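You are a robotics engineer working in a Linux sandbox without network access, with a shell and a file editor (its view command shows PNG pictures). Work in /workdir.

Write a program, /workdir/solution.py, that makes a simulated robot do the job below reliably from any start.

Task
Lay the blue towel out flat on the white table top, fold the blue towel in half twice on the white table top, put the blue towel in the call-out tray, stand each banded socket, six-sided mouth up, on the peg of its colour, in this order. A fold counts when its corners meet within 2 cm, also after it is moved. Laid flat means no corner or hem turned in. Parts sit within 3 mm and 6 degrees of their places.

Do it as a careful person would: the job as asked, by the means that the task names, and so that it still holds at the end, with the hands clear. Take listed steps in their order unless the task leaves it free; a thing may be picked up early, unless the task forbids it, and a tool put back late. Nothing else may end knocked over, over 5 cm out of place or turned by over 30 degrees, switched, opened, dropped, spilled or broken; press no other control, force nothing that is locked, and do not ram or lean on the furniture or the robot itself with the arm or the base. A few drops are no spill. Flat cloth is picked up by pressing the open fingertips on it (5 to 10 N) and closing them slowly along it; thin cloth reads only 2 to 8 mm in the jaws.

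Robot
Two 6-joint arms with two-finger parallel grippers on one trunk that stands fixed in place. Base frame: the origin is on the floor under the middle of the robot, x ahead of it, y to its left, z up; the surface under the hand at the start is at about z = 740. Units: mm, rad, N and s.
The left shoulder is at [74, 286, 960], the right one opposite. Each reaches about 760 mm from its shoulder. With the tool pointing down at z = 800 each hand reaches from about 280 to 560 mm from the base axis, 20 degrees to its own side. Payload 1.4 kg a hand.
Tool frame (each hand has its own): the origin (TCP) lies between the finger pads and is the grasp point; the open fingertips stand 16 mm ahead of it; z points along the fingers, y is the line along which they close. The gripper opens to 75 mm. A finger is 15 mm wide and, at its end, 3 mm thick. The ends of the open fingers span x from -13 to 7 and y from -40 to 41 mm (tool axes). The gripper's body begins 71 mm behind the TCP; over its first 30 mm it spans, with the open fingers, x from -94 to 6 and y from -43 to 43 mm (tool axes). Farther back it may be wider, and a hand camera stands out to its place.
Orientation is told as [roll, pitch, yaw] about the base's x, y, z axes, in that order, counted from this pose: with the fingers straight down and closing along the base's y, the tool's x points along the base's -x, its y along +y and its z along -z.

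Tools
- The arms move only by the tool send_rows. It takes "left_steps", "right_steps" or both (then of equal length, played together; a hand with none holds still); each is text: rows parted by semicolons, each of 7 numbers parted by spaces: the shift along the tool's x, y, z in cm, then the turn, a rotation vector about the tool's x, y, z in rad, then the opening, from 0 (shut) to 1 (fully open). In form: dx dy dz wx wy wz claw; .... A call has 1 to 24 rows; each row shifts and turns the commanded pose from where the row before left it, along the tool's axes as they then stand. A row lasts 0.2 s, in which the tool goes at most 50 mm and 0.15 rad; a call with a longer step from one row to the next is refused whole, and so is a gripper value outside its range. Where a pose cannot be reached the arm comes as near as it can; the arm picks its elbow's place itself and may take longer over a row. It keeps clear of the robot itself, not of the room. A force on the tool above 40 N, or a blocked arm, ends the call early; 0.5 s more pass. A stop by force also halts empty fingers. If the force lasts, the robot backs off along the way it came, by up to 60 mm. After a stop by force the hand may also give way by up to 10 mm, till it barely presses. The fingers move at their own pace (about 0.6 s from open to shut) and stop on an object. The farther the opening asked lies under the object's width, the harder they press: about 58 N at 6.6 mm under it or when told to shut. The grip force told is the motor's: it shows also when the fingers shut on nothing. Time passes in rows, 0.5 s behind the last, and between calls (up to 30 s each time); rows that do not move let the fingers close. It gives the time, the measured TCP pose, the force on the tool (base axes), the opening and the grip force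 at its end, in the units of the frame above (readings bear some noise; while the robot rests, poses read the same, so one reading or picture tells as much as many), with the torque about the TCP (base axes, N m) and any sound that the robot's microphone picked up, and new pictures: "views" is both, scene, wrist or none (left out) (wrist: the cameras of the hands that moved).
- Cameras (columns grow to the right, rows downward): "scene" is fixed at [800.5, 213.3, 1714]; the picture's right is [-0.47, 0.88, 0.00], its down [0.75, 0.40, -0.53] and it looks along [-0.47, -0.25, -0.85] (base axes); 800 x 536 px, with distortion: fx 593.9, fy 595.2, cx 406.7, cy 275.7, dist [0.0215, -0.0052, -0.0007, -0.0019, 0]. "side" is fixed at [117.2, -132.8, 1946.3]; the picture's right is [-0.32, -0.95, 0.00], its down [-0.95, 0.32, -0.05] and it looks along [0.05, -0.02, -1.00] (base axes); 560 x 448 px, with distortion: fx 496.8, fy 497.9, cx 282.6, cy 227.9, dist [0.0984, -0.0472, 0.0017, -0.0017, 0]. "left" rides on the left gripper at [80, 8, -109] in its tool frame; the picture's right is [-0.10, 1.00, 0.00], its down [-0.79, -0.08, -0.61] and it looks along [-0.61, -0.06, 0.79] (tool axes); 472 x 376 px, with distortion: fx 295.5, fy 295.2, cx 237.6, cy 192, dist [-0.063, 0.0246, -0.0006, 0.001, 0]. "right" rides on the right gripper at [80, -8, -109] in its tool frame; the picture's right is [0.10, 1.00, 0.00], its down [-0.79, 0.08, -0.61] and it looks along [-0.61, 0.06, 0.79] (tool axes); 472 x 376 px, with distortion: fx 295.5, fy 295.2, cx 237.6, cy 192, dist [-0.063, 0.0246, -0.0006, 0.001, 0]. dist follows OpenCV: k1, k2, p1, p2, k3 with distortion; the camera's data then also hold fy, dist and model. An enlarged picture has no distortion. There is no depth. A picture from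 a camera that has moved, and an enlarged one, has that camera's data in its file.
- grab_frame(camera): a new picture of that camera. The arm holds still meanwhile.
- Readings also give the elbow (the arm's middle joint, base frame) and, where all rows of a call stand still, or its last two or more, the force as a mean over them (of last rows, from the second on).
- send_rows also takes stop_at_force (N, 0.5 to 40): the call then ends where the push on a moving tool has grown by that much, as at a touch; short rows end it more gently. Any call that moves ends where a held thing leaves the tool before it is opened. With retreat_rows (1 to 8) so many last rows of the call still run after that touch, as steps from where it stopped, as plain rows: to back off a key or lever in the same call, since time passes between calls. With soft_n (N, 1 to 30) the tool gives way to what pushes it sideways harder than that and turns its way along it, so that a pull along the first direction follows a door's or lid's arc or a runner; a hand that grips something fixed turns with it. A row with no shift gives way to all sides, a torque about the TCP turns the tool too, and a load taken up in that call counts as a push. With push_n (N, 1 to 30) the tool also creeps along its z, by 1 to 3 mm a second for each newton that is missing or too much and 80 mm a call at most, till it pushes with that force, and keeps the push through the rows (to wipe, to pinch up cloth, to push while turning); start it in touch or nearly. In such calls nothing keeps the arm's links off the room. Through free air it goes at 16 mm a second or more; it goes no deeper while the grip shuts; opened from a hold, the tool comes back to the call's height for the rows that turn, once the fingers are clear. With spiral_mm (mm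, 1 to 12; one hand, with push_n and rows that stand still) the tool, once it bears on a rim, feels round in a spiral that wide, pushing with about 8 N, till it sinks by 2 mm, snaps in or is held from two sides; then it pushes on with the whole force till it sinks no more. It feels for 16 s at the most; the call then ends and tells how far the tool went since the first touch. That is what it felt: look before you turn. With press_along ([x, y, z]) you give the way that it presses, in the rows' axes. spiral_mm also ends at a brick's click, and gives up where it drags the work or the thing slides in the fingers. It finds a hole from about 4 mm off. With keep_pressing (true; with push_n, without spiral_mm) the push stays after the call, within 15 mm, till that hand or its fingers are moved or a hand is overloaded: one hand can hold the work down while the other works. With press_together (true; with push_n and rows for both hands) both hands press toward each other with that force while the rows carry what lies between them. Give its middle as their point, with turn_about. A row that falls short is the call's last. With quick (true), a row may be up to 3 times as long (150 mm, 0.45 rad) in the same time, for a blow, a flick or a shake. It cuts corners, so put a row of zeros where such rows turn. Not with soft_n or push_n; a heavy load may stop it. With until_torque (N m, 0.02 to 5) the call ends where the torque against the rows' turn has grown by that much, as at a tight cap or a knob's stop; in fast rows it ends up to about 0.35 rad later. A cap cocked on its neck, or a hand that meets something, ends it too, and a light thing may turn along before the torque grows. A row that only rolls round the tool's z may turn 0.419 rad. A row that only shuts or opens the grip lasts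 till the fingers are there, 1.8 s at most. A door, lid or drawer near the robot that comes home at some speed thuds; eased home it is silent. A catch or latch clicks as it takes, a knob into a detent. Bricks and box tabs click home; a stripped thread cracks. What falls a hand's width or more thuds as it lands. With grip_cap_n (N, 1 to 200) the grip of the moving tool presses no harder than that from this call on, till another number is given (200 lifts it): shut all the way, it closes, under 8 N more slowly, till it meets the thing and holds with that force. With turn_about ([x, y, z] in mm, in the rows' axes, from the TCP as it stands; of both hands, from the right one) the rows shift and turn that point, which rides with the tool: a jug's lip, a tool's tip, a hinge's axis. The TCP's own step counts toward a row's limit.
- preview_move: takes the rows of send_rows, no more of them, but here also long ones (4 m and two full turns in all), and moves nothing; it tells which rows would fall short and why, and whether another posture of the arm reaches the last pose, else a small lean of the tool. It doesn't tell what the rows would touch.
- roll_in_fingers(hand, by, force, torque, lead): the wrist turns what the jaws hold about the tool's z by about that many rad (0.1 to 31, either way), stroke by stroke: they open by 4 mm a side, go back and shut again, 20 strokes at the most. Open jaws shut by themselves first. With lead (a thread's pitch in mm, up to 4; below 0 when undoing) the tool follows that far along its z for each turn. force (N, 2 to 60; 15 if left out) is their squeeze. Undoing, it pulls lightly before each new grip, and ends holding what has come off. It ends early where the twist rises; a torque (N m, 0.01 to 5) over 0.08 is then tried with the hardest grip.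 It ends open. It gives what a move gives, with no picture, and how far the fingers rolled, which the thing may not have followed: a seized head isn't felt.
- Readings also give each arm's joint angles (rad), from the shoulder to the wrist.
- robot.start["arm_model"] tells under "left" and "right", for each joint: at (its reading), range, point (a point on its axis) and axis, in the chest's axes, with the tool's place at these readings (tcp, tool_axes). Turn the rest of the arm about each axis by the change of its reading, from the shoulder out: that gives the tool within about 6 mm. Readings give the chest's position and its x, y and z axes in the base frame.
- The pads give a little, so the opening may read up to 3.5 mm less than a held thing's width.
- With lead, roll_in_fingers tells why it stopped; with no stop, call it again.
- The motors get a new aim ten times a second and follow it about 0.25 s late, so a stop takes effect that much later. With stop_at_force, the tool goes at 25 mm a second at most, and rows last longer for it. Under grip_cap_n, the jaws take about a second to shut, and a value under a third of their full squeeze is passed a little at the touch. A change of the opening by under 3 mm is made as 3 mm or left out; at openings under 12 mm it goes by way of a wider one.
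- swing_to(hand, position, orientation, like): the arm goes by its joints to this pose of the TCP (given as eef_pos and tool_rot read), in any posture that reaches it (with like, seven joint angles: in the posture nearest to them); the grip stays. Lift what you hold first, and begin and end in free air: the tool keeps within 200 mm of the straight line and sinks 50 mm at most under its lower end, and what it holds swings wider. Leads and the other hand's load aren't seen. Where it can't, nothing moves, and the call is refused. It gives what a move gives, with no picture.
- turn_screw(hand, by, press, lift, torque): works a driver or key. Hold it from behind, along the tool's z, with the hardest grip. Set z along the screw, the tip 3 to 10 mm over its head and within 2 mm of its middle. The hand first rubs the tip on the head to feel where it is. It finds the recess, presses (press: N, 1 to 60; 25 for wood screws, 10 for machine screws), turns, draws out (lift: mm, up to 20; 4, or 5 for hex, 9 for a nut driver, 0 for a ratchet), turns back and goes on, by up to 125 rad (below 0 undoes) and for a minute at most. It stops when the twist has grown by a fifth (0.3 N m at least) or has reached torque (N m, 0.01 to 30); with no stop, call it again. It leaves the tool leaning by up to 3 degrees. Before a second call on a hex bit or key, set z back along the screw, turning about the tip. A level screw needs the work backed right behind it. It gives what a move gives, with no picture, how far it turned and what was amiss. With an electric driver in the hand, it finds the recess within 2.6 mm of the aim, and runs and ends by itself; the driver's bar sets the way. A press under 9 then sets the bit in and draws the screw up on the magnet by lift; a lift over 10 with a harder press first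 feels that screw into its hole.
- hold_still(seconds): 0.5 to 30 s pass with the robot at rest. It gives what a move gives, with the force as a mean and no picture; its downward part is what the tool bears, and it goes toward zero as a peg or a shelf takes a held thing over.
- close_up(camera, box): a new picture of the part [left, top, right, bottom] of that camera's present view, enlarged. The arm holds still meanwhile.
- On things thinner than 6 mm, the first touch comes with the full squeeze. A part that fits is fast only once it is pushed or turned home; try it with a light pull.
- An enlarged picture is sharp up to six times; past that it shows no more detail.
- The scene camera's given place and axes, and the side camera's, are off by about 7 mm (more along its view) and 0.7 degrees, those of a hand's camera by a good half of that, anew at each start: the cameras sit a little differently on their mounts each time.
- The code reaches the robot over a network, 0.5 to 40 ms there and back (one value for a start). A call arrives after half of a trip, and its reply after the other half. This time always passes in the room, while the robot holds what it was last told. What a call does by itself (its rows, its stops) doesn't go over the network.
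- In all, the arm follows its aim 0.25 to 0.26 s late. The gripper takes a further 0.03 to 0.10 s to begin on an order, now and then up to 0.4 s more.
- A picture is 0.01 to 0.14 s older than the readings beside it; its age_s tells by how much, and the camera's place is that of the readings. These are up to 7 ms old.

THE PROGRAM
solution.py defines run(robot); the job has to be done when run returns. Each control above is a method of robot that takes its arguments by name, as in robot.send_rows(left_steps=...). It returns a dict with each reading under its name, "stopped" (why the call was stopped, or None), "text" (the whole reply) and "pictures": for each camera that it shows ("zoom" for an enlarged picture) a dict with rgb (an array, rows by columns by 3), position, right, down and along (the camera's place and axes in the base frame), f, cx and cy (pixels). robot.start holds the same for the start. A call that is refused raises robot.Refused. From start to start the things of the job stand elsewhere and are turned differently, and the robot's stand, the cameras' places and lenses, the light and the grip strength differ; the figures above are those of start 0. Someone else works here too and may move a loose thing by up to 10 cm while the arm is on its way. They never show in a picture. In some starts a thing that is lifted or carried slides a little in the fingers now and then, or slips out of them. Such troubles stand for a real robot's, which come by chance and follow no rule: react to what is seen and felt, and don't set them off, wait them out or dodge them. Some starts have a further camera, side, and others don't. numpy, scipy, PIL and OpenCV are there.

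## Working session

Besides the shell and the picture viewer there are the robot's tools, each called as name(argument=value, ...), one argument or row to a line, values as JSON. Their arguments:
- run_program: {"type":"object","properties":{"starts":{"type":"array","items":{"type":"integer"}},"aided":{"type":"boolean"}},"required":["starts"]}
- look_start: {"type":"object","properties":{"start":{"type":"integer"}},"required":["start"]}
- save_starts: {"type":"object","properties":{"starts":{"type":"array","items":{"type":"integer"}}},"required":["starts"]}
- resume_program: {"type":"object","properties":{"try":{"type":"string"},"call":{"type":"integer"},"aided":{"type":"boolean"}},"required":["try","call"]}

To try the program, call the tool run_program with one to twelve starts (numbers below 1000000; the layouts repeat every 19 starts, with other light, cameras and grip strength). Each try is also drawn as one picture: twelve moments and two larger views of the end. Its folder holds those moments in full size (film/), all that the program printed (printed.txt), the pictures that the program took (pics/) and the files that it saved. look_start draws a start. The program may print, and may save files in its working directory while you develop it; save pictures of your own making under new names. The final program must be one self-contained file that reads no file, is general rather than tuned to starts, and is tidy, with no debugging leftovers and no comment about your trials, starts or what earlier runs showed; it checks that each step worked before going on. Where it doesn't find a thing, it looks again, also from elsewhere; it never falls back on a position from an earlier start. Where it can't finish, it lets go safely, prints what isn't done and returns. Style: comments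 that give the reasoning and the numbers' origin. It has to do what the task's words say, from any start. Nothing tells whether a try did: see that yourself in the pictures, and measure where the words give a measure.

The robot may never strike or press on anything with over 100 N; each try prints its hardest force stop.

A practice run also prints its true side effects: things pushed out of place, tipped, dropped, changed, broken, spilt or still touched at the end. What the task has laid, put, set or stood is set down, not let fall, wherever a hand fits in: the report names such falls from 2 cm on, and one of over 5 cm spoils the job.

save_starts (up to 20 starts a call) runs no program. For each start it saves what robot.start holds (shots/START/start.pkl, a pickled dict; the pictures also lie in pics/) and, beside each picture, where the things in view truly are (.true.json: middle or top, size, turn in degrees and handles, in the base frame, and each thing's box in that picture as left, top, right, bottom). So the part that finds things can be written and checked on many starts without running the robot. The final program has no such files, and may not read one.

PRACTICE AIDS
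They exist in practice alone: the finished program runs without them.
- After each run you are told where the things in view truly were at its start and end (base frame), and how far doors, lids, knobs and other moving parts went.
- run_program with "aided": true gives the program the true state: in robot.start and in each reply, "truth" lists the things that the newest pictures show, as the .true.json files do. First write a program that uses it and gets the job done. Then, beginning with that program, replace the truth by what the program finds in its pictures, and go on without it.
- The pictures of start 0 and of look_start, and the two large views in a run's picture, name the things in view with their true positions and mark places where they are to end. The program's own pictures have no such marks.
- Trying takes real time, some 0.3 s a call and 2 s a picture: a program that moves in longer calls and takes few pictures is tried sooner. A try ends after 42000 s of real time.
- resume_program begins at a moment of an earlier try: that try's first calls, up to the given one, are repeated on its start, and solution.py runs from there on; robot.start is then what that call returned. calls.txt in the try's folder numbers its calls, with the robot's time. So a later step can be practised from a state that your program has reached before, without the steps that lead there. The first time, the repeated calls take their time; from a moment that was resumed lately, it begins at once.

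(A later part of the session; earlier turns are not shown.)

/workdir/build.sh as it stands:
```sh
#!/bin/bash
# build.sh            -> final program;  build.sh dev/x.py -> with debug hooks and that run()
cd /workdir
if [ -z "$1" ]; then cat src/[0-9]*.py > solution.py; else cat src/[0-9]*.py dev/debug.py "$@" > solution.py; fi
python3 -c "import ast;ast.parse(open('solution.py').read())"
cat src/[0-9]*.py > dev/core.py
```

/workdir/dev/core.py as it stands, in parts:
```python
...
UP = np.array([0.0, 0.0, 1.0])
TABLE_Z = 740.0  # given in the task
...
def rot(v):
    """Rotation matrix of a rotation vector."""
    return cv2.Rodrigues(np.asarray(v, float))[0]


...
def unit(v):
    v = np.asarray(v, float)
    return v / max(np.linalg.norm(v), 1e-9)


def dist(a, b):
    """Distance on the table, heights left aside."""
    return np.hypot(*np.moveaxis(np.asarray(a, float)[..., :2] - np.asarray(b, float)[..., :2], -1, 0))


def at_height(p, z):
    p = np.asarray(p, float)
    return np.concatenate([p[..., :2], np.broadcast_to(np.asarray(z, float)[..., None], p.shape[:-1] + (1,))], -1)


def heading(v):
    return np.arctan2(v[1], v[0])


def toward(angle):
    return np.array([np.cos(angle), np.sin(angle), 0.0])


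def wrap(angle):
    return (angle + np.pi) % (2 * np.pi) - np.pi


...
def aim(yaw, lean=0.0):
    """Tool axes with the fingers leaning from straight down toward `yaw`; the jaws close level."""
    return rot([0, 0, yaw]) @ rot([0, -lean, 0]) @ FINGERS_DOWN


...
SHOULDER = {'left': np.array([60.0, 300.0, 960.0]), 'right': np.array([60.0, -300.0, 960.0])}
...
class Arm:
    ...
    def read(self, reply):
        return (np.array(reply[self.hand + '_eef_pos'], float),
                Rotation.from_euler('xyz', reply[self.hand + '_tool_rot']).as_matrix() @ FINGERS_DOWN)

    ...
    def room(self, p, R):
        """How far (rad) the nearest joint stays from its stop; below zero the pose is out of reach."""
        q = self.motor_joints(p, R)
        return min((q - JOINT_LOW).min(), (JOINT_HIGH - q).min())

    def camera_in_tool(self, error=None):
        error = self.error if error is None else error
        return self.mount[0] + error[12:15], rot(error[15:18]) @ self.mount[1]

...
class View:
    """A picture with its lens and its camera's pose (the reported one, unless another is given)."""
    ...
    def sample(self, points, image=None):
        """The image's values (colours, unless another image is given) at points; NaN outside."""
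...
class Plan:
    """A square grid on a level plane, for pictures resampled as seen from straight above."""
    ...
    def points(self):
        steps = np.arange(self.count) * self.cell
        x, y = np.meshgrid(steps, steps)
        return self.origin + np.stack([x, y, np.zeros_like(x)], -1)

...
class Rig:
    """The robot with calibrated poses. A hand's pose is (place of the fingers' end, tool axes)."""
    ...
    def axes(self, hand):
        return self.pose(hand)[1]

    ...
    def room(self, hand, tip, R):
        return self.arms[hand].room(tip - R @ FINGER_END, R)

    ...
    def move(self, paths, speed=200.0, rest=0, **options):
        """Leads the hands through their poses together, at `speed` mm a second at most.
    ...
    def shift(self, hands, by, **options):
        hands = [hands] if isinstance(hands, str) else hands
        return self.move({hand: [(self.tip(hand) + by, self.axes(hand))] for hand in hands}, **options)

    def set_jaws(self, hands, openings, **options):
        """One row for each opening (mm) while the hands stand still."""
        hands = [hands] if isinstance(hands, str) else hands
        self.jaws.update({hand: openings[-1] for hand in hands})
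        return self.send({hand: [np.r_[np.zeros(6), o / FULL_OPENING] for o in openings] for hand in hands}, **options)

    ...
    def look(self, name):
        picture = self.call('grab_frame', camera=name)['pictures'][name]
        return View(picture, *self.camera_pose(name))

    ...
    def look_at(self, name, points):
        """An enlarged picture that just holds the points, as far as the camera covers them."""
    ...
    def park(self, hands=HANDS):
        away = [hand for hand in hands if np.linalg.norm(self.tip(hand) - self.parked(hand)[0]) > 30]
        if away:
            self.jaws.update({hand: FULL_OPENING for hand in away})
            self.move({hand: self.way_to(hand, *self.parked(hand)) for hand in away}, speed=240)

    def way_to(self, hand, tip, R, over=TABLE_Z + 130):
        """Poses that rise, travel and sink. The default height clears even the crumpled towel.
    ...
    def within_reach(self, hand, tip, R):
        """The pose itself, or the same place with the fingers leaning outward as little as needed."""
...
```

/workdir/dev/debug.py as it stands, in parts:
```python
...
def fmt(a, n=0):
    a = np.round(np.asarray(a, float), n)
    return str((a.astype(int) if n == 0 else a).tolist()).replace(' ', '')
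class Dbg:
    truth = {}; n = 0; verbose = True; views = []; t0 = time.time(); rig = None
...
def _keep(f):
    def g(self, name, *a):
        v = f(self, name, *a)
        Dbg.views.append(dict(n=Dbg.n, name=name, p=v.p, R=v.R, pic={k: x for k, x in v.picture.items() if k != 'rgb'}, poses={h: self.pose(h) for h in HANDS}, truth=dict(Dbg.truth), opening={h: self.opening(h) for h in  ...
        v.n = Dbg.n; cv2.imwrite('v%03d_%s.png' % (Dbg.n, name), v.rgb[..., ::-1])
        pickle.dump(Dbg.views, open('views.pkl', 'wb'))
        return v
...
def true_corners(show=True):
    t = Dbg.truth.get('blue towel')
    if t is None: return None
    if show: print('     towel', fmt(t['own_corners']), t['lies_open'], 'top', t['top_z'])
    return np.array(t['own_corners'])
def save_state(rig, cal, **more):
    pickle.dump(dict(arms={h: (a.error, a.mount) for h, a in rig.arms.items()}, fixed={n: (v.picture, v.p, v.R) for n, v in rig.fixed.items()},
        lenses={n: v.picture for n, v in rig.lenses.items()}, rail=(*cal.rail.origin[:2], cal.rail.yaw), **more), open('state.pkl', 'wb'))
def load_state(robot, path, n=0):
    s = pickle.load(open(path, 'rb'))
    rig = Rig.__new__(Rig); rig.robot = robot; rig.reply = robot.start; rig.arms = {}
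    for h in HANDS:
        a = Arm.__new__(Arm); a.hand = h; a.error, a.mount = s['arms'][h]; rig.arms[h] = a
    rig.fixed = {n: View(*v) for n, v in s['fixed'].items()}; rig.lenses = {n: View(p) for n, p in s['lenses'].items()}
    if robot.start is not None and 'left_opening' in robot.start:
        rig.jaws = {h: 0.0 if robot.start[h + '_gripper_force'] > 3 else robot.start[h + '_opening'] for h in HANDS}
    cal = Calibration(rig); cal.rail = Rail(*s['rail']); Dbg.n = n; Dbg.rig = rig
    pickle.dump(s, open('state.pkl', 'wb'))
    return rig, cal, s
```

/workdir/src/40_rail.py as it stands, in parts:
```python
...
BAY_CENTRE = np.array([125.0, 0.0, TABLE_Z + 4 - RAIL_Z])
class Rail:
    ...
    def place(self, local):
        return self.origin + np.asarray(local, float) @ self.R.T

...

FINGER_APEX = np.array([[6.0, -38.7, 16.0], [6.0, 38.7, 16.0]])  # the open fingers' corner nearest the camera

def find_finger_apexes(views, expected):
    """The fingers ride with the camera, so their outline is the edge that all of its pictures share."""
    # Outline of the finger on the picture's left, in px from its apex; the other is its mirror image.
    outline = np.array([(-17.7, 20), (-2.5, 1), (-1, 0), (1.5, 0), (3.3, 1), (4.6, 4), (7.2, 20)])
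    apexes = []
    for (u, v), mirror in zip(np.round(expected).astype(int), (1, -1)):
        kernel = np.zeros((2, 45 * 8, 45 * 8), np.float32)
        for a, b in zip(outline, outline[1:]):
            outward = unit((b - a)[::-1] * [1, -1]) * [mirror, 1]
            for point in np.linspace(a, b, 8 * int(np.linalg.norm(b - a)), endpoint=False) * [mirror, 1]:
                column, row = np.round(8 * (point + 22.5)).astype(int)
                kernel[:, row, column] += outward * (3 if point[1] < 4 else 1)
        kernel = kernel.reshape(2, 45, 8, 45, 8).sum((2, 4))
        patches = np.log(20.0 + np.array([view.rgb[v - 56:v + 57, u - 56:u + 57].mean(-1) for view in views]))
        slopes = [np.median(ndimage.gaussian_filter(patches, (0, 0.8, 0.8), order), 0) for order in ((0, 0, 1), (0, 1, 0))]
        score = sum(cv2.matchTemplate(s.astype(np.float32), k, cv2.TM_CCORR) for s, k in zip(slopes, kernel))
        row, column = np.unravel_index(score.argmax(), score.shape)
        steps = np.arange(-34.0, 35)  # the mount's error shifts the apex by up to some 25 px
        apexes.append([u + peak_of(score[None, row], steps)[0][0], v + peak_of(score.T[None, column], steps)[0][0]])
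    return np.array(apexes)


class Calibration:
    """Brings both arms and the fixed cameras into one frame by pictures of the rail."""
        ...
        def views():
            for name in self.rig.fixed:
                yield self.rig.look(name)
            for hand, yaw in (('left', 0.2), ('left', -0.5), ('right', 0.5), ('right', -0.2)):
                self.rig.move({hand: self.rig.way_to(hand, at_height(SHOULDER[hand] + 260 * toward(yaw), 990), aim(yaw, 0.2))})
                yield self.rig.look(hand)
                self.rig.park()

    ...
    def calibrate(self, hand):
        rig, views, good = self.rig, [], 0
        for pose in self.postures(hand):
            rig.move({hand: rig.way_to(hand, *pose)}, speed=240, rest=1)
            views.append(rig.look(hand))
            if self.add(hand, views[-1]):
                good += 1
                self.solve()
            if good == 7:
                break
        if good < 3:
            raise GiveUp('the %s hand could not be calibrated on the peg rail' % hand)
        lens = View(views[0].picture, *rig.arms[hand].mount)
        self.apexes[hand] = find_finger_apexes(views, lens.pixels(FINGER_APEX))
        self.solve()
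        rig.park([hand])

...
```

View /workdir/tmp/a.png

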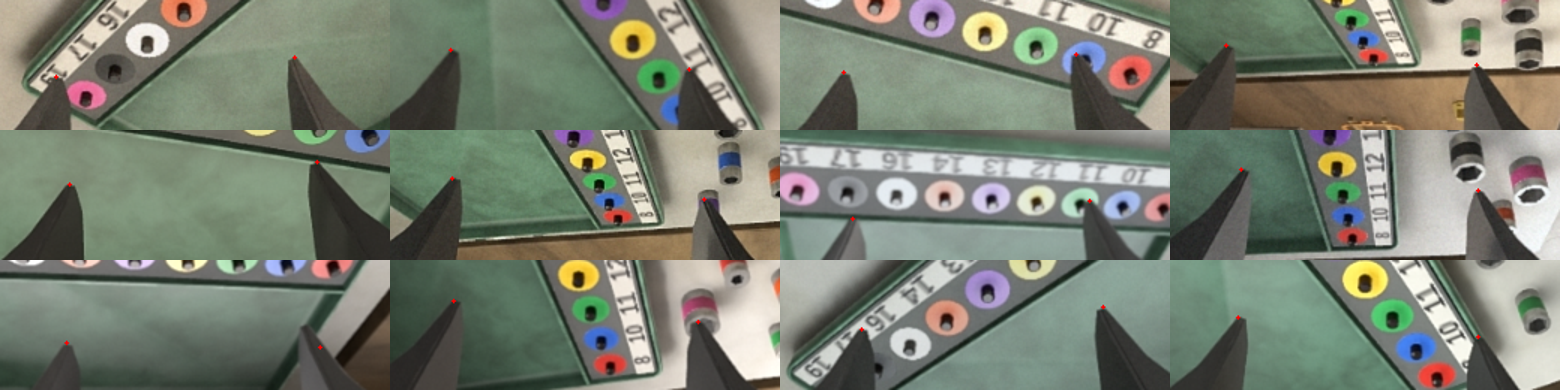

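```bash
cd /workdir; python3 - <<'EOF'
s=open('src/40_rail.py').read()
s=s.replace("[[6.0, -38.7, 16.0], [6.0, 38.7, 16.0]]","[[6.0, -39.3, 16.0], [6.0, 39.3, 16.0]]")
s=s.replace("v - 56:v + 57, u - 56:u + 57","v - 34:v + 35, u - 34:u + 35").replace("steps = np.arange(-34.0, 35)  # the mount's error shifts the apex by up to some 25 px","steps = np.arange(-12.0, 13)  # the rail alone gives the mount to some 3 mm, or 7 px")
s=s.replace("lens = View(views[0].picture, *rig.arms[hand].mount)","lens = View(views[0].picture, *rig.arms[hand].camera_in_tool())")
open('src/40_rail.py','w').write(s)
s=open('dev/debug.py').read()
s=s.replace("class Dbg:","""import builtins
_log = open('log.txt', 'w') if __name__ != 'offline' else None
def print(*a, loud=False, **k):
    builtins.print(*a, file=_log, flush=True, **k)
    if loud: builtins.print(*a, **k)
class Dbg:
    cal = None""")
s=s.replace("""    if show: print('     towel', fmt(t['own_corners']), t['lies_open'], 'top', t['top_z'])
    return np.array(t['own_corners'])""","""    c = mine(t['own_corners'])
    if show: print('     towel', fmt(c), t['lies_open'], 'top', t['top_z'])
    return c
def mine(p):
    T = Dbg.truth['call-out tray_bay']; Q = rot([0, 0, np.radians(T['yaw'] + 90)])
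    return Dbg.cal.rail.place((np.asarray(p, float) - T['top']) @ Q + BAY_CENTRE)
_ci = Calibration.__init__
def _dci(self, rig):
    _ci(self, rig); Dbg.cal = self
    for th in rig.robot.start.get('truth') or []:
        Dbg.truth[th['name'] + ('_bay' if th['name'] == 'call-out tray' and 'top' in th else '')] = th
Calibration.__init__ = _dci""")
s=s.replace("rail=(*cal.rail.origin[:2], cal.rail.yaw), **more)","rail=(*cal.rail.origin[:2], cal.rail.yaw), truth=Dbg.truth, **more)")
s=s.replace("cal = Calibration(rig); cal.rail","Dbg.truth.update(s.get('truth', {})); cal = Calibration(rig); cal.rail")
s=s.replace("truth=dict(Dbg.truth),","truth=dict(Dbg.truth), corners=true_corners(False) if Dbg.cal and Dbg.cal.rail and 'call-out tray_bay' in Dbg.truth else None,")
open('dev/debug.py','w').write(s)
EOF
cat > dev/pc.py <<'EOF'
def blue_mask(view):
    rgb = cv2.GaussianBlur(view.rgb.astype(np.float32), (0, 0), 0.8) + 4
    r, g, b = np.moveaxis(rgb, -1, 0)
    return (np.log(b / r) > 0.3) & (np.log(b / g) > 0.15)
def footprint(view, centre, half=330, z=742):
    plan = Plan(at_height(centre, z), half, 1.5)
    m = np.nan_to_num(view.sample(plan.points(), blue_mask(view))) > 0.5
    m = ndimage.binary_opening(m, iterations=2)
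    lab, n = ndimage.label(m); m = lab == np.bincount(lab[lab > 0]).argmax()
    return plan, ndimage.binary_fill_holes(m)
def box(c, r, z0=740, z1=760): return [(c[0] + a, c[1] + b, z) for a in (-r, r) for b in (-r, r) for z in (z0, z1)]
def best_aim(rig, hand, tip, yaws, leans=np.arange(0, 1.1, 0.05), up=60):
    for lean in leans:
        for yaw in yaws:
            R = aim(yaw, lean)
            if min(rig.room(hand, tip, R), rig.room(hand, tip + UP * up, R)) > 0.15: return R
def pinch(rig, hand, tip, R, o=26, look=False, force=6):
    rig.jaws[hand] = o
    rig.move({hand: rig.way_to(hand, at_height(tip, TABLE_Z + 12), R)})
    if look: rig.look(hand)
    down = [float(v) for v in R.T @ -UP]
    rig.set_jaws(hand, [o] * 6, push_n=force, press_along=down)
    gs = list(np.linspace(o, 0, 6))[1:] + [0]
    r = rig.set_jaws(hand, gs, push_n=force, press_along=down)
    if r['stopped']: rig.set_jaws(hand, [0, 0], push_n=force, press_along=down)
    if look: rig.look(hand)
def release(rig, hands, o=30):
    rig.set_jaws(hands, [o]); rig.shift(hands, UP * 60)
EOF
cat > dev/p7.py <<'EOF'
def run(robot):
    rig = Rig(robot); cal = Calibration(rig); Dbg.verbose = False
    cal.run(); save_state(rig, cal); Dbg.verbose = True; print('calibrated at', Dbg.n)
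    c = true_corners(); mid = c.mean(0)
    h = 'right'; S = SHOULDER[h]
    rig.move({h: rig.way_to(h, at_height(mid - 90 * unit(at_height(mid - S, 0)), 1000), aim(heading(mid - S), 0.0))})
    v = rig.look(h); plan, m = footprint(v, mid)
    inner = plan.place(np.argwhere(ndimage.distance_transform_edt(m) * plan.cell > 18)[:, ::-1])
    tip = inner[dist(inner, c[2]).argmin()]
    pinch(rig, h, tip, best_aim(rig, h, tip, [heading(tip - S)]), look=True)
    rig.shift(h, UP * 80); true_corners()
    u, w = cal.rail.R[:, 0], cal.rail.R[:, 1]
    A = at_height(cal.rail.place([80, -330, 0]), 1200)
    rig.move({h: [rig.within_reach(h, at_height(tip, 950), rig.axes(h)), (A, aim(heading(A - S), 1.2))]}, rest=3)
    rig.look('scene'); true_corners()
    B = at_height(A - 400 * w + 60 * u, 752)
    rig.move({h: [(A - 20 * w - UP * 70, aim(heading(A - S), 1.0)), (B, aim(heading(B - S), 0.1))]}, speed=160)
    release(rig, h); rig.park()
    v = rig.look_at('scene', box((A + B) / 2, 270)); c = true_corners()
    print('laid at', Dbg.n)
    k = dist(c, B).argmax(); plan, m = footprint(v, (A + B) / 2)
    near = plan.place(np.argwhere(m)[:, ::-1]); near = near[dist(near, c[k]) < 50]
    d = unit(at_height(near.mean(0) - c[k], 0)); tip = c[k] + 24 * d
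    h = 'left' if dist(tip, SHOULDER['left']) < 620 else 'right'; S = SHOULDER[h]; o = 'right' if h == 'left' else 'left'
    yaws = sorted([heading(d), heading(-d)], key=lambda y: abs(wrap(y - heading(tip - S))))
    pinch(rig, h, tip, best_aim(rig, h, tip, yaws[:1]), look=True)
    rig.shift(h, UP * 50); rig.look(h); true_corners()
    A = at_height(tip, 1260) - 40 * unit(at_height(tip - S, 0))
    rig.move({h: [rig.within_reach(h, at_height(tip, 950), rig.axes(h)), (A, aim(heading(A - S), 1.35))]}, rest=3)
    print('hung at', Dbg.n)
    S = SHOULDER[o]; y = heading(A - S)
    for dy in (0, -0.5, 0.5):
        R = aim(y + dy, 1.1); p = at_height(A - 240 * toward(y + dy), 1000)
        if rig.room(o, p, R) > 0.05 and p[0] > 130:
            rig.move({o: rig.way_to(o, p, R)}); rig.look(o); true_corners()
    rig.look_at('scene', box(A, 120, 760, 1260)); true_corners()
EOF
./build.sh dev/pc.py dev/p7.py
```

```text
(no output)
```

run_program(
  starts=[1,4,6,7],
  aided=true,
)

```text
start 1: the program ran to its end; ended at 107 s after 62 calls; force stops 1, the hardest at 49 N; side effects: none; picture: runs/009_start1/film.png
truly, at the start (base frame, mm): blue towel middle [369.0, -295.0, 761.0], its own corners [[455.0, -197.0, 748.0], [378.0, -284.0, 741.0], [327.0, -428.0, 742.0], [255.0, -271.0, 741.0]], 22% lying open; white table top top [500.0, -470.0, 740.0], turned 90.0 degrees; call-out tray top [479.0, 80.0, 744.0], turned -90.0 degrees; red banded socket middle [251.0, 128.0, 755.0], turned 60.0 degrees; blue banded socket middle [233.0, -102.0, 755.0], turned -81.0 degrees; green banded socket middle [263.0, 217.0, 755.0], turned -73.0 degrees; yellow banded socket middle [205.0, 182.0, 755.0], turned 134.0 degrees; purple banded socket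 middle [267.0, 45.0, 755.0], turned -121.0 degrees; orange banded socket middle [230.0, -203.0, 755.0], turned -12.0 degrees; white banded socket middle [200.0, 98.0, 755.0], turned -6.0 degrees; black banded socket middle [190.0, -6.0, 755.0], turned -87.0 degrees; pink banded socket middle [207.0, 271.0, 755.0], turned -130.0 degrees; call-out tray middle [445.0, 80.0, 754.0], turned -90.0 degrees
truly, at the end (base frame, mm): blue towel middle [368.0, -296.0, 761.0], its own corners [[455.0, -197.0, 747.0], [378.0, -284.0, 741.0], [319.0, -433.0, 741.0], [254.0, -270.0, 741.0]], 22% lying open; white table top top [500.0, -470.0, 740.0], turned 90.0 degrees; call-out tray top [479.0, 80.0, 744.0], turned -90.0 degrees; red banded socket middle [251.0, 128.0, 755.0], turned 60.0 degrees; blue banded socket middle [233.0, -102.0, 755.0], turned -81.0 degrees; green banded socket middle [263.0, 217.0, 755.0], turned -73.0 degrees; yellow banded socket middle [205.0, 182.0, 755.0], turned 134.0 degrees; purple banded socket middle [267.0, 45.0, 755.0], turned -121.0 degrees; orange banded socket middle [230.0, -203.0, 755.0], turned -12.0 degrees; white banded socket middle [200.0, 98.0, 755.0], turned -6.0 degrees; black banded socket middle [190.0, -6.0, 755.0], turned -87.0 degrees; pink banded socket middle [207.0, 271.0, 755.0], turned -130.0 degrees; call-out tray middle [445.0, 80.0, 754.0], turned -90.0 degrees

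start 4: the program ran to its end; ended at 107 s after 59 calls; force stops 0; side effects: none; picture: runs/009_start4/film.png
truly, at the start (base frame, mm): blue towel middle [380.0, 97.0, 768.0], its own corners [[454.0, 202.0, 741.0], [396.0, 142.0, 741.0], [325.0, -29.0, 741.0], [334.0, 147.0, 741.0]], 18% lying open; white table top top [500.0, -170.0, 740.0], turned 90.0 degrees; call-out tray top [479.0, 380.0, 744.0], turned -90.0 degrees; red banded socket middle [276.0, 334.0, 755.0], turned 119.0 degrees; blue banded socket middle [195.0, 447.0, 755.0], turned -139.0 degrees; green banded socket middle [250.0, 545.0, 755.0], turned 67.0 degrees; yellow banded socket middle [189.0, 522.0, 755.0], turned -25.0 degrees; purple banded socket middle [280.0, 279.0, 755.0], turned -138.0 degrees; orange banded socket middle [253.0, 83.0, 755.0], turned 83.0 degrees; white banded socket middle [270.0, 443.0, 755.0], turned 101.0 degrees; black banded socket middle [212.0, 318.0, 755.0], turned -84.0 degrees; pink banded socket middle [200.0, 257.0, 755.0], turned -56.0 degrees; call-out tray middle [445.0, 380.0, 754.0], turned -90.0 degrees; guide plate middle [276.0, 725.0, 748.0], turned -90.0 degrees
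truly, at the end (base frame, mm): blue towel middle [473.0, -250.0, 755.0], its own corners [[487.0, -91.0, 741.0], [429.0, -88.0, 744.0], [454.0, -201.0, 758.0], [396.0, -257.0, 757.0]], 28% lying open; white table top top [500.0, -170.0, 740.0], turned 90.0 degrees; call-out tray top [479.0, 380.0, 744.0], turned -90.0 degrees; red banded socket middle [276.0, 334.0, 755.0], turned 119.0 degrees; blue banded socket middle [195.0, 447.0, 755.0], turned -139.0 degrees; green banded socket middle [250.0, 545.0, 755.0], turned 67.0 degrees; yellow banded socket middle [189.0, 522.0, 755.0], turned -25.0 degrees; purple banded socket middle [280.0, 279.0, 755.0], turned -138.0 degrees; orange banded socket middle [253.0, 83.0, 755.0], turned 83.0 degrees; white banded socket middle [270.0, 443.0, 755.0], turned 101.0 degrees; black banded socket middle [212.0, 318.0, 755.0], turned -84.0 degrees; pink banded socket middle [200.0, 257.0, 755.0], turned -56.0 degrees

start 6: the program ran to its end; ended at 93 s after 54 calls; force stops 0; side effects: none; picture: runs/009_start6/film.png
truly, at the start (base frame, mm): blue towel middle [378.0, 95.0, 764.0], its own corners [[457.0, 214.0, 741.0], [409.0, 131.0, 741.0], [331.0, -5.0, 741.0], [271.0, 89.0, 741.0]], 19% lying open; white table top top [500.0, -170.0, 740.0], turned 90.0 degrees; call-out tray top [479.0, 380.0, 744.0], turned -90.0 degrees; red banded socket middle [250.0, 149.0, 755.0], turned -117.0 degrees; blue banded socket middle [237.0, 321.0, 755.0], turned 2.0 degrees; green banded socket middle [220.0, 417.0, 755.0], turned -88.0 degrees; yellow banded socket middle [243.0, 358.0, 755.0], turned 116.0 degrees; purple banded socket middle [231.0, 562.0, 755.0], turned 92.0 degrees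; orange banded socket middle [268.0, 544.0, 755.0], turned -87.0 degrees; white banded socket middle [197.0, 373.0, 755.0], turned 61.0 degrees; black banded socket middle [208.0, 74.0, 755.0], turned -158.0 degrees; pink banded socket middle [257.0, 270.0, 755.0], turned -31.0 degrees; call-out tray middle [445.0, 380.0, 754.0], turned -90.0 degrees; guide plate middle [276.0, 725.0, 748.0], turned -90.0 degrees
truly, at the end (base frame, mm): blue towel middle [467.0, -259.0, 754.0], its own corners [[483.0, -212.0, 741.0], [520.0, -192.0, 742.0], [415.0, -171.0, 741.0], [380.0, -172.0, 741.0]], 27% lying open; white table top top [500.0, -170.0, 740.0], turned 90.0 degrees; call-out tray top [479.0, 380.0, 744.0], turned -90.0 degrees; red banded socket middle [250.0, 149.0, 755.0], turned -117.0 degrees; blue banded socket middle [237.0, 321.0, 755.0], turned 2.0 degrees; green banded socket middle [220.0, 417.0, 755.0], turned -88.0 degrees; yellow banded socket middle [243.0, 358.0, 755.0], turned 116.0 degrees; purple banded socket middle [231.0, 562.0, 755.0], turned 92.0 degrees; orange banded socket middle [268.0, 544.0, 755.0], turned -87.0 degrees; white banded socket middle [197.0, 373.0, 755.0], turned 61.0 degrees; black banded socket middle [208.0, 74.0, 755.0], turned -158.0 degrees; pink banded socket middle [257.0, 270.0, 755.0], turned -31.0 degrees; folded orange t-shirt middle [371.0, -739.0, 769.0], turned -89.0 degrees; folded orange t-shirt middle [388.0, -734.0, 749.0], turned -91.0 degrees

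start 7: the program ran to its end; ended at 110 s after 65 calls; force stops 0; side effects: blue towel is still touched; picture: runs/009_start7/film.png
truly, at the start (base frame, mm): blue towel middle [397.0, -260.0, 768.0], its own corners [[517.0, -193.0, 741.0], [432.0, -250.0, 741.0], [251.0, -316.0, 741.0], [350.0, -186.0, 741.0]], 20% lying open; white table top top [304.0, -474.0, 740.0], turned 45.0 degrees; call-out tray top [678.0, -70.0, 744.0], turned -135.0 degrees; red banded socket middle [430.0, 8.0, 755.0], turned -157.0 degrees; blue banded socket middle [424.0, -40.0, 755.0], turned -175.0 degrees; green banded socket middle [297.0, -60.0, 755.0], turned 97.0 degrees; yellow banded socket middle [515.0, 65.0, 755.0], turned 95.0 degrees; purple banded socket middle [566.0, 163.0, 755.0], turned -68.0 degrees; orange banded socket middle [576.0, 218.0, 755.0], turned 37.0 degrees; white banded socket middle [487.0, 116.0, 755.0], turned -174.0 degrees; black banded socket middle [262.0, -85.0, 755.0], turned -33.0 degrees; pink banded socket middle [656.0, 210.0, 755.0], turned -67.0 degrees
truly, at the end (base frame, mm): blue towel middle [351.0, -298.0, 1001.0], its own corners [[329.0, -296.0, 1278.0], [388.0, -351.0, 1004.0], [407.0, -338.0, 760.0], [351.0, -216.0, 866.0]], 9% lying open; white table top top [304.0, -474.0, 740.0], turned 45.0 degrees; call-out tray top [678.0, -70.0, 744.0], turned -135.0 degrees; red banded socket middle [430.0, 8.0, 755.0], turned -157.0 degrees; blue banded socket middle [424.0, -40.0, 755.0], turned -175.0 degrees; green banded socket middle [297.0, -60.0, 755.0], turned 97.0 degrees; yellow banded socket middle [515.0, 65.0, 755.0], turned 95.0 degrees; purple banded socket middle [566.0, 163.0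, 755.0], turned -68.0 degrees; orange banded socket middle [576.0, 218.0, 755.0], turned 37.0 degrees; white banded socket middle [487.0, 116.0, 755.0], turned -174.0 degrees; black banded socket middle [262.0, -85.0, 755.0], turned -33.0 degrees; pink banded socket middle [656.0, 210.0, 755.0], turned -67.0 degrees
```

```bash
cd /workdir; cat runs/009_start4/log.txt; for s in 1 6 7; do grep -v "#" runs/009_start$s/log.txt; done
```

```text
calibrated at 28
     towel [[470,201,741],[412,141,741],[341,-30,741],[350,146,741]] 0.18 top 841.0
  #29 t57 r21 r [385,104,920] F[-1,-2,1] o75.0 g0 
  #31 t59 r5 r [424,86,753] F[3,4,0] o26.4 g0 
  #33 t61 r6 r [423,85,743] F[0,-1,5] o26.4 g0 
  #34 t68 r6 r [423,87,740] F[0,0,8] o4.6 g8 
  #36 t69 r2 r [422,84,813] F[0,0,-2] o2.6 g54 
     towel [[475,199,778],[416,141,741],[329,-42,741],[348,92,741]] 0.19 top 846.0
  #37 t72 r12 r [450,53,1199] F[0,0,-1] o2.6 g53 
     towel [[497,86,941],[452,109,912],[416,43,972],[403,68,1060]] 0.12 top 1213.0
  #39 t77 r20 r [513,-348,750] F[-8,1,1] o2.6 g53 
  #40 t78 r1 r [514,-349,751] F[-4,0,0] o29.7 g0 
  #41 t79 r2 r [514,-349,808] F[-3,0,-2] o29.7 g0 
  #42 t82 r13 r [157,-552,952] F[0,-1,-1] o75.0 g0 
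     towel [[503,-92,741],[442,-92,744],[471,-201,759],[412,-258,757]] 0.28 top 789.0
laid at 43
  #44 t87 r24 l [450,-116,837] F[-1,0,1] o26.2 g0 
  #45 t88 r2 l [449,-117,757] F[-8,8,1] o26.2 g0 
  #47 t90 r6 l [448,-116,738] F[4,-3,0] o26.2 g0 
  #48 t92 r6 l [449,-118,734] F[-2,2,7] o0.0 g41 
  #50 t93 r2 l [447,-116,775] F[5,-5,0] o0.0 g41 
     towel [[503,-92,741],[445,-89,744],[470,-202,758],[412,-258,757]] 0.28 top 789.0
  #52 t96 r14 l [422,-86,1259] F[1,1,-2] o0.0 g41 
hung at 52
  #53 t100 r18 r [242,-295,1001] F[1,-1,2] o75.0 g0 
     towel [[503,-92,741],[445,-89,744],[470,-202,758],[412,-258,757]] 0.28 top 789.0
  #55 t102 r8 r [186,-91,997] F[-2,2,1] o75.0 g0 
     towel [[503,-92,741],[445,-89,744],[470,-202,758],[412,-258,757]] 0.28 top 789.0
  #57 t107 r22 r [301,-291,1002] F[-1,3,-2] o75.0 g0 
     towel [[503,-92,741],[445,-89,744],[470,-202,758],[412,-258,757]] 0.28 top 789.0
     towel [[503,-92,741],[445,-89,744],[470,-202,758],[412,-258,757]] 0.28 top 789.0
calibrated at 32
     towel [[456,-204,748],[378,-290,741],[324,-433,742],[255,-275,741]] 0.22 top 815.0
     towel [[456,-204,748],[378,-290,741],[316,-438,741],[254,-274,741]] 0.22 top 816.0
     towel [[456,-204,748],[378,-290,741],[316,-438,741],[254,-274,741]] 0.22 top 816.0
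     towel [[456,-204,748],[378,-290,741],[316,-438,741],[254,-274,741]] 0.22 top 816.0
laid at 47
     towel [[456,-204,747],[378,-290,741],[316,-438,741],[254,-274,741]] 0.22 top 816.0
hung at 55
     towel [[456,-204,747],[378,-290,741],[316,-438,741],[254,-274,741]] 0.22 top 816.0
     towel [[456,-204,747],[378,-290,741],[316,-438,741],[254,-274,741]] 0.22 top 816.0
     towel [[456,-204,747],[378,-290,741],[316,-438,741],[254,-274,741]] 0.22 top 816.0
     towel [[456,-204,747],[378,-290,741],[316,-438,741],[254,-274,741]] 0.22 top 816.0
calibrated at 29
     towel [[459,218,741],[412,135,741],[335,-2,741],[274,92,741]] 0.19 top 815.0
     towel [[463,218,741],[424,139,741],[336,-2,741],[269,90,741]] 0.21 top 836.0
     towel [[474,82,1049],[474,70,1006],[452,18,913],[398,55,960]] 0.11 top 1233.0
     towel [[488,-208,741],[525,-188,742],[416,-165,741],[376,-167,744]] 0.27 top 791.0
laid at 44
     towel [[488,-208,741],[525,-188,742],[420,-167,741],[385,-169,741]] 0.27 top 791.0
hung at 53
     towel [[488,-208,741],[525,-188,742],[420,-167,741],[385,-169,741]] 0.27 top 791.0
calibrated at 34
     towel [[521,-193,741],[436,-250,741],[255,-317,741],[353,-186,741]] 0.2 top 832.0
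     towel [[514,-191,742],[436,-251,741],[227,-282,777],[320,-189,741]] 0.21 top 834.0
     towel [[460,-244,800],[464,-293,869],[408,-290,1147],[404,-259,1012]] 0.08 top 1226.0
     towel [[399,-274,741],[432,-384,741],[168,-553,749],[259,-451,764]] 0.37 top 786.0
laid at 49
     towel [[395,-284,803],[433,-383,741],[168,-553,749],[259,-451,764]] 0.37 top 803.0
hung at 58
     towel [[333,-296,1278],[391,-352,1004],[411,-340,760],[357,-216,866]] 0.09 top 1278.0
     towel [[333,-296,1278],[390,-352,1004],[411,-340,760],[357,-216,866]] 0.09 top 1278.0
     towel [[333,-296,1278],[391,-351,1004],[412,-338,760],[355,-216,866]] 0.09 top 1278.0
     towel [[333,-296,1278],[392,-351,1004],[411,-338,760],[355,-216,866]] 0.09 top 1278.0
```

```bash
cd /workdir && ls && ls runs && wc -l src/* dev/*.py
```

```text
build.sh
dev
pics
runs
shots
solution.py
src
start0
tmp
002_start2
003_start2
004_start2
005_start2
006_start0
006_start1
007_start2
008_start1
008_start12
008_start2
008_start3
008_start5
008_start8
009_start1
009_start4
009_start6
009_start7
   144 src/10_geometry.py
    80 src/20_view.py
   177 src/30_rig.py
   256 src/40_rail.py
    17 dev/cal1.py
    79 dev/cal2.py
    61 dev/cal3.py
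    65 dev/cal4.py
   657 dev/core.py
    64 dev/debug.py
    40 dev/kin.py
    60 dev/lib0.py
    16 dev/m.py
    10 dev/p6.py
    36 dev/p7.py
    28 dev/pc.py
    45 dev/probe1.py
    22 dev/probe2.py
    22 dev/probe3.py
    22 dev/probe4.py
     8 dev/probe5.py
    13 dev/t1.py
     9 dev/t2.py
     8 dev/t3.py
    23 dev/t4.py
    11 dev/t5.py
  1973 total
```

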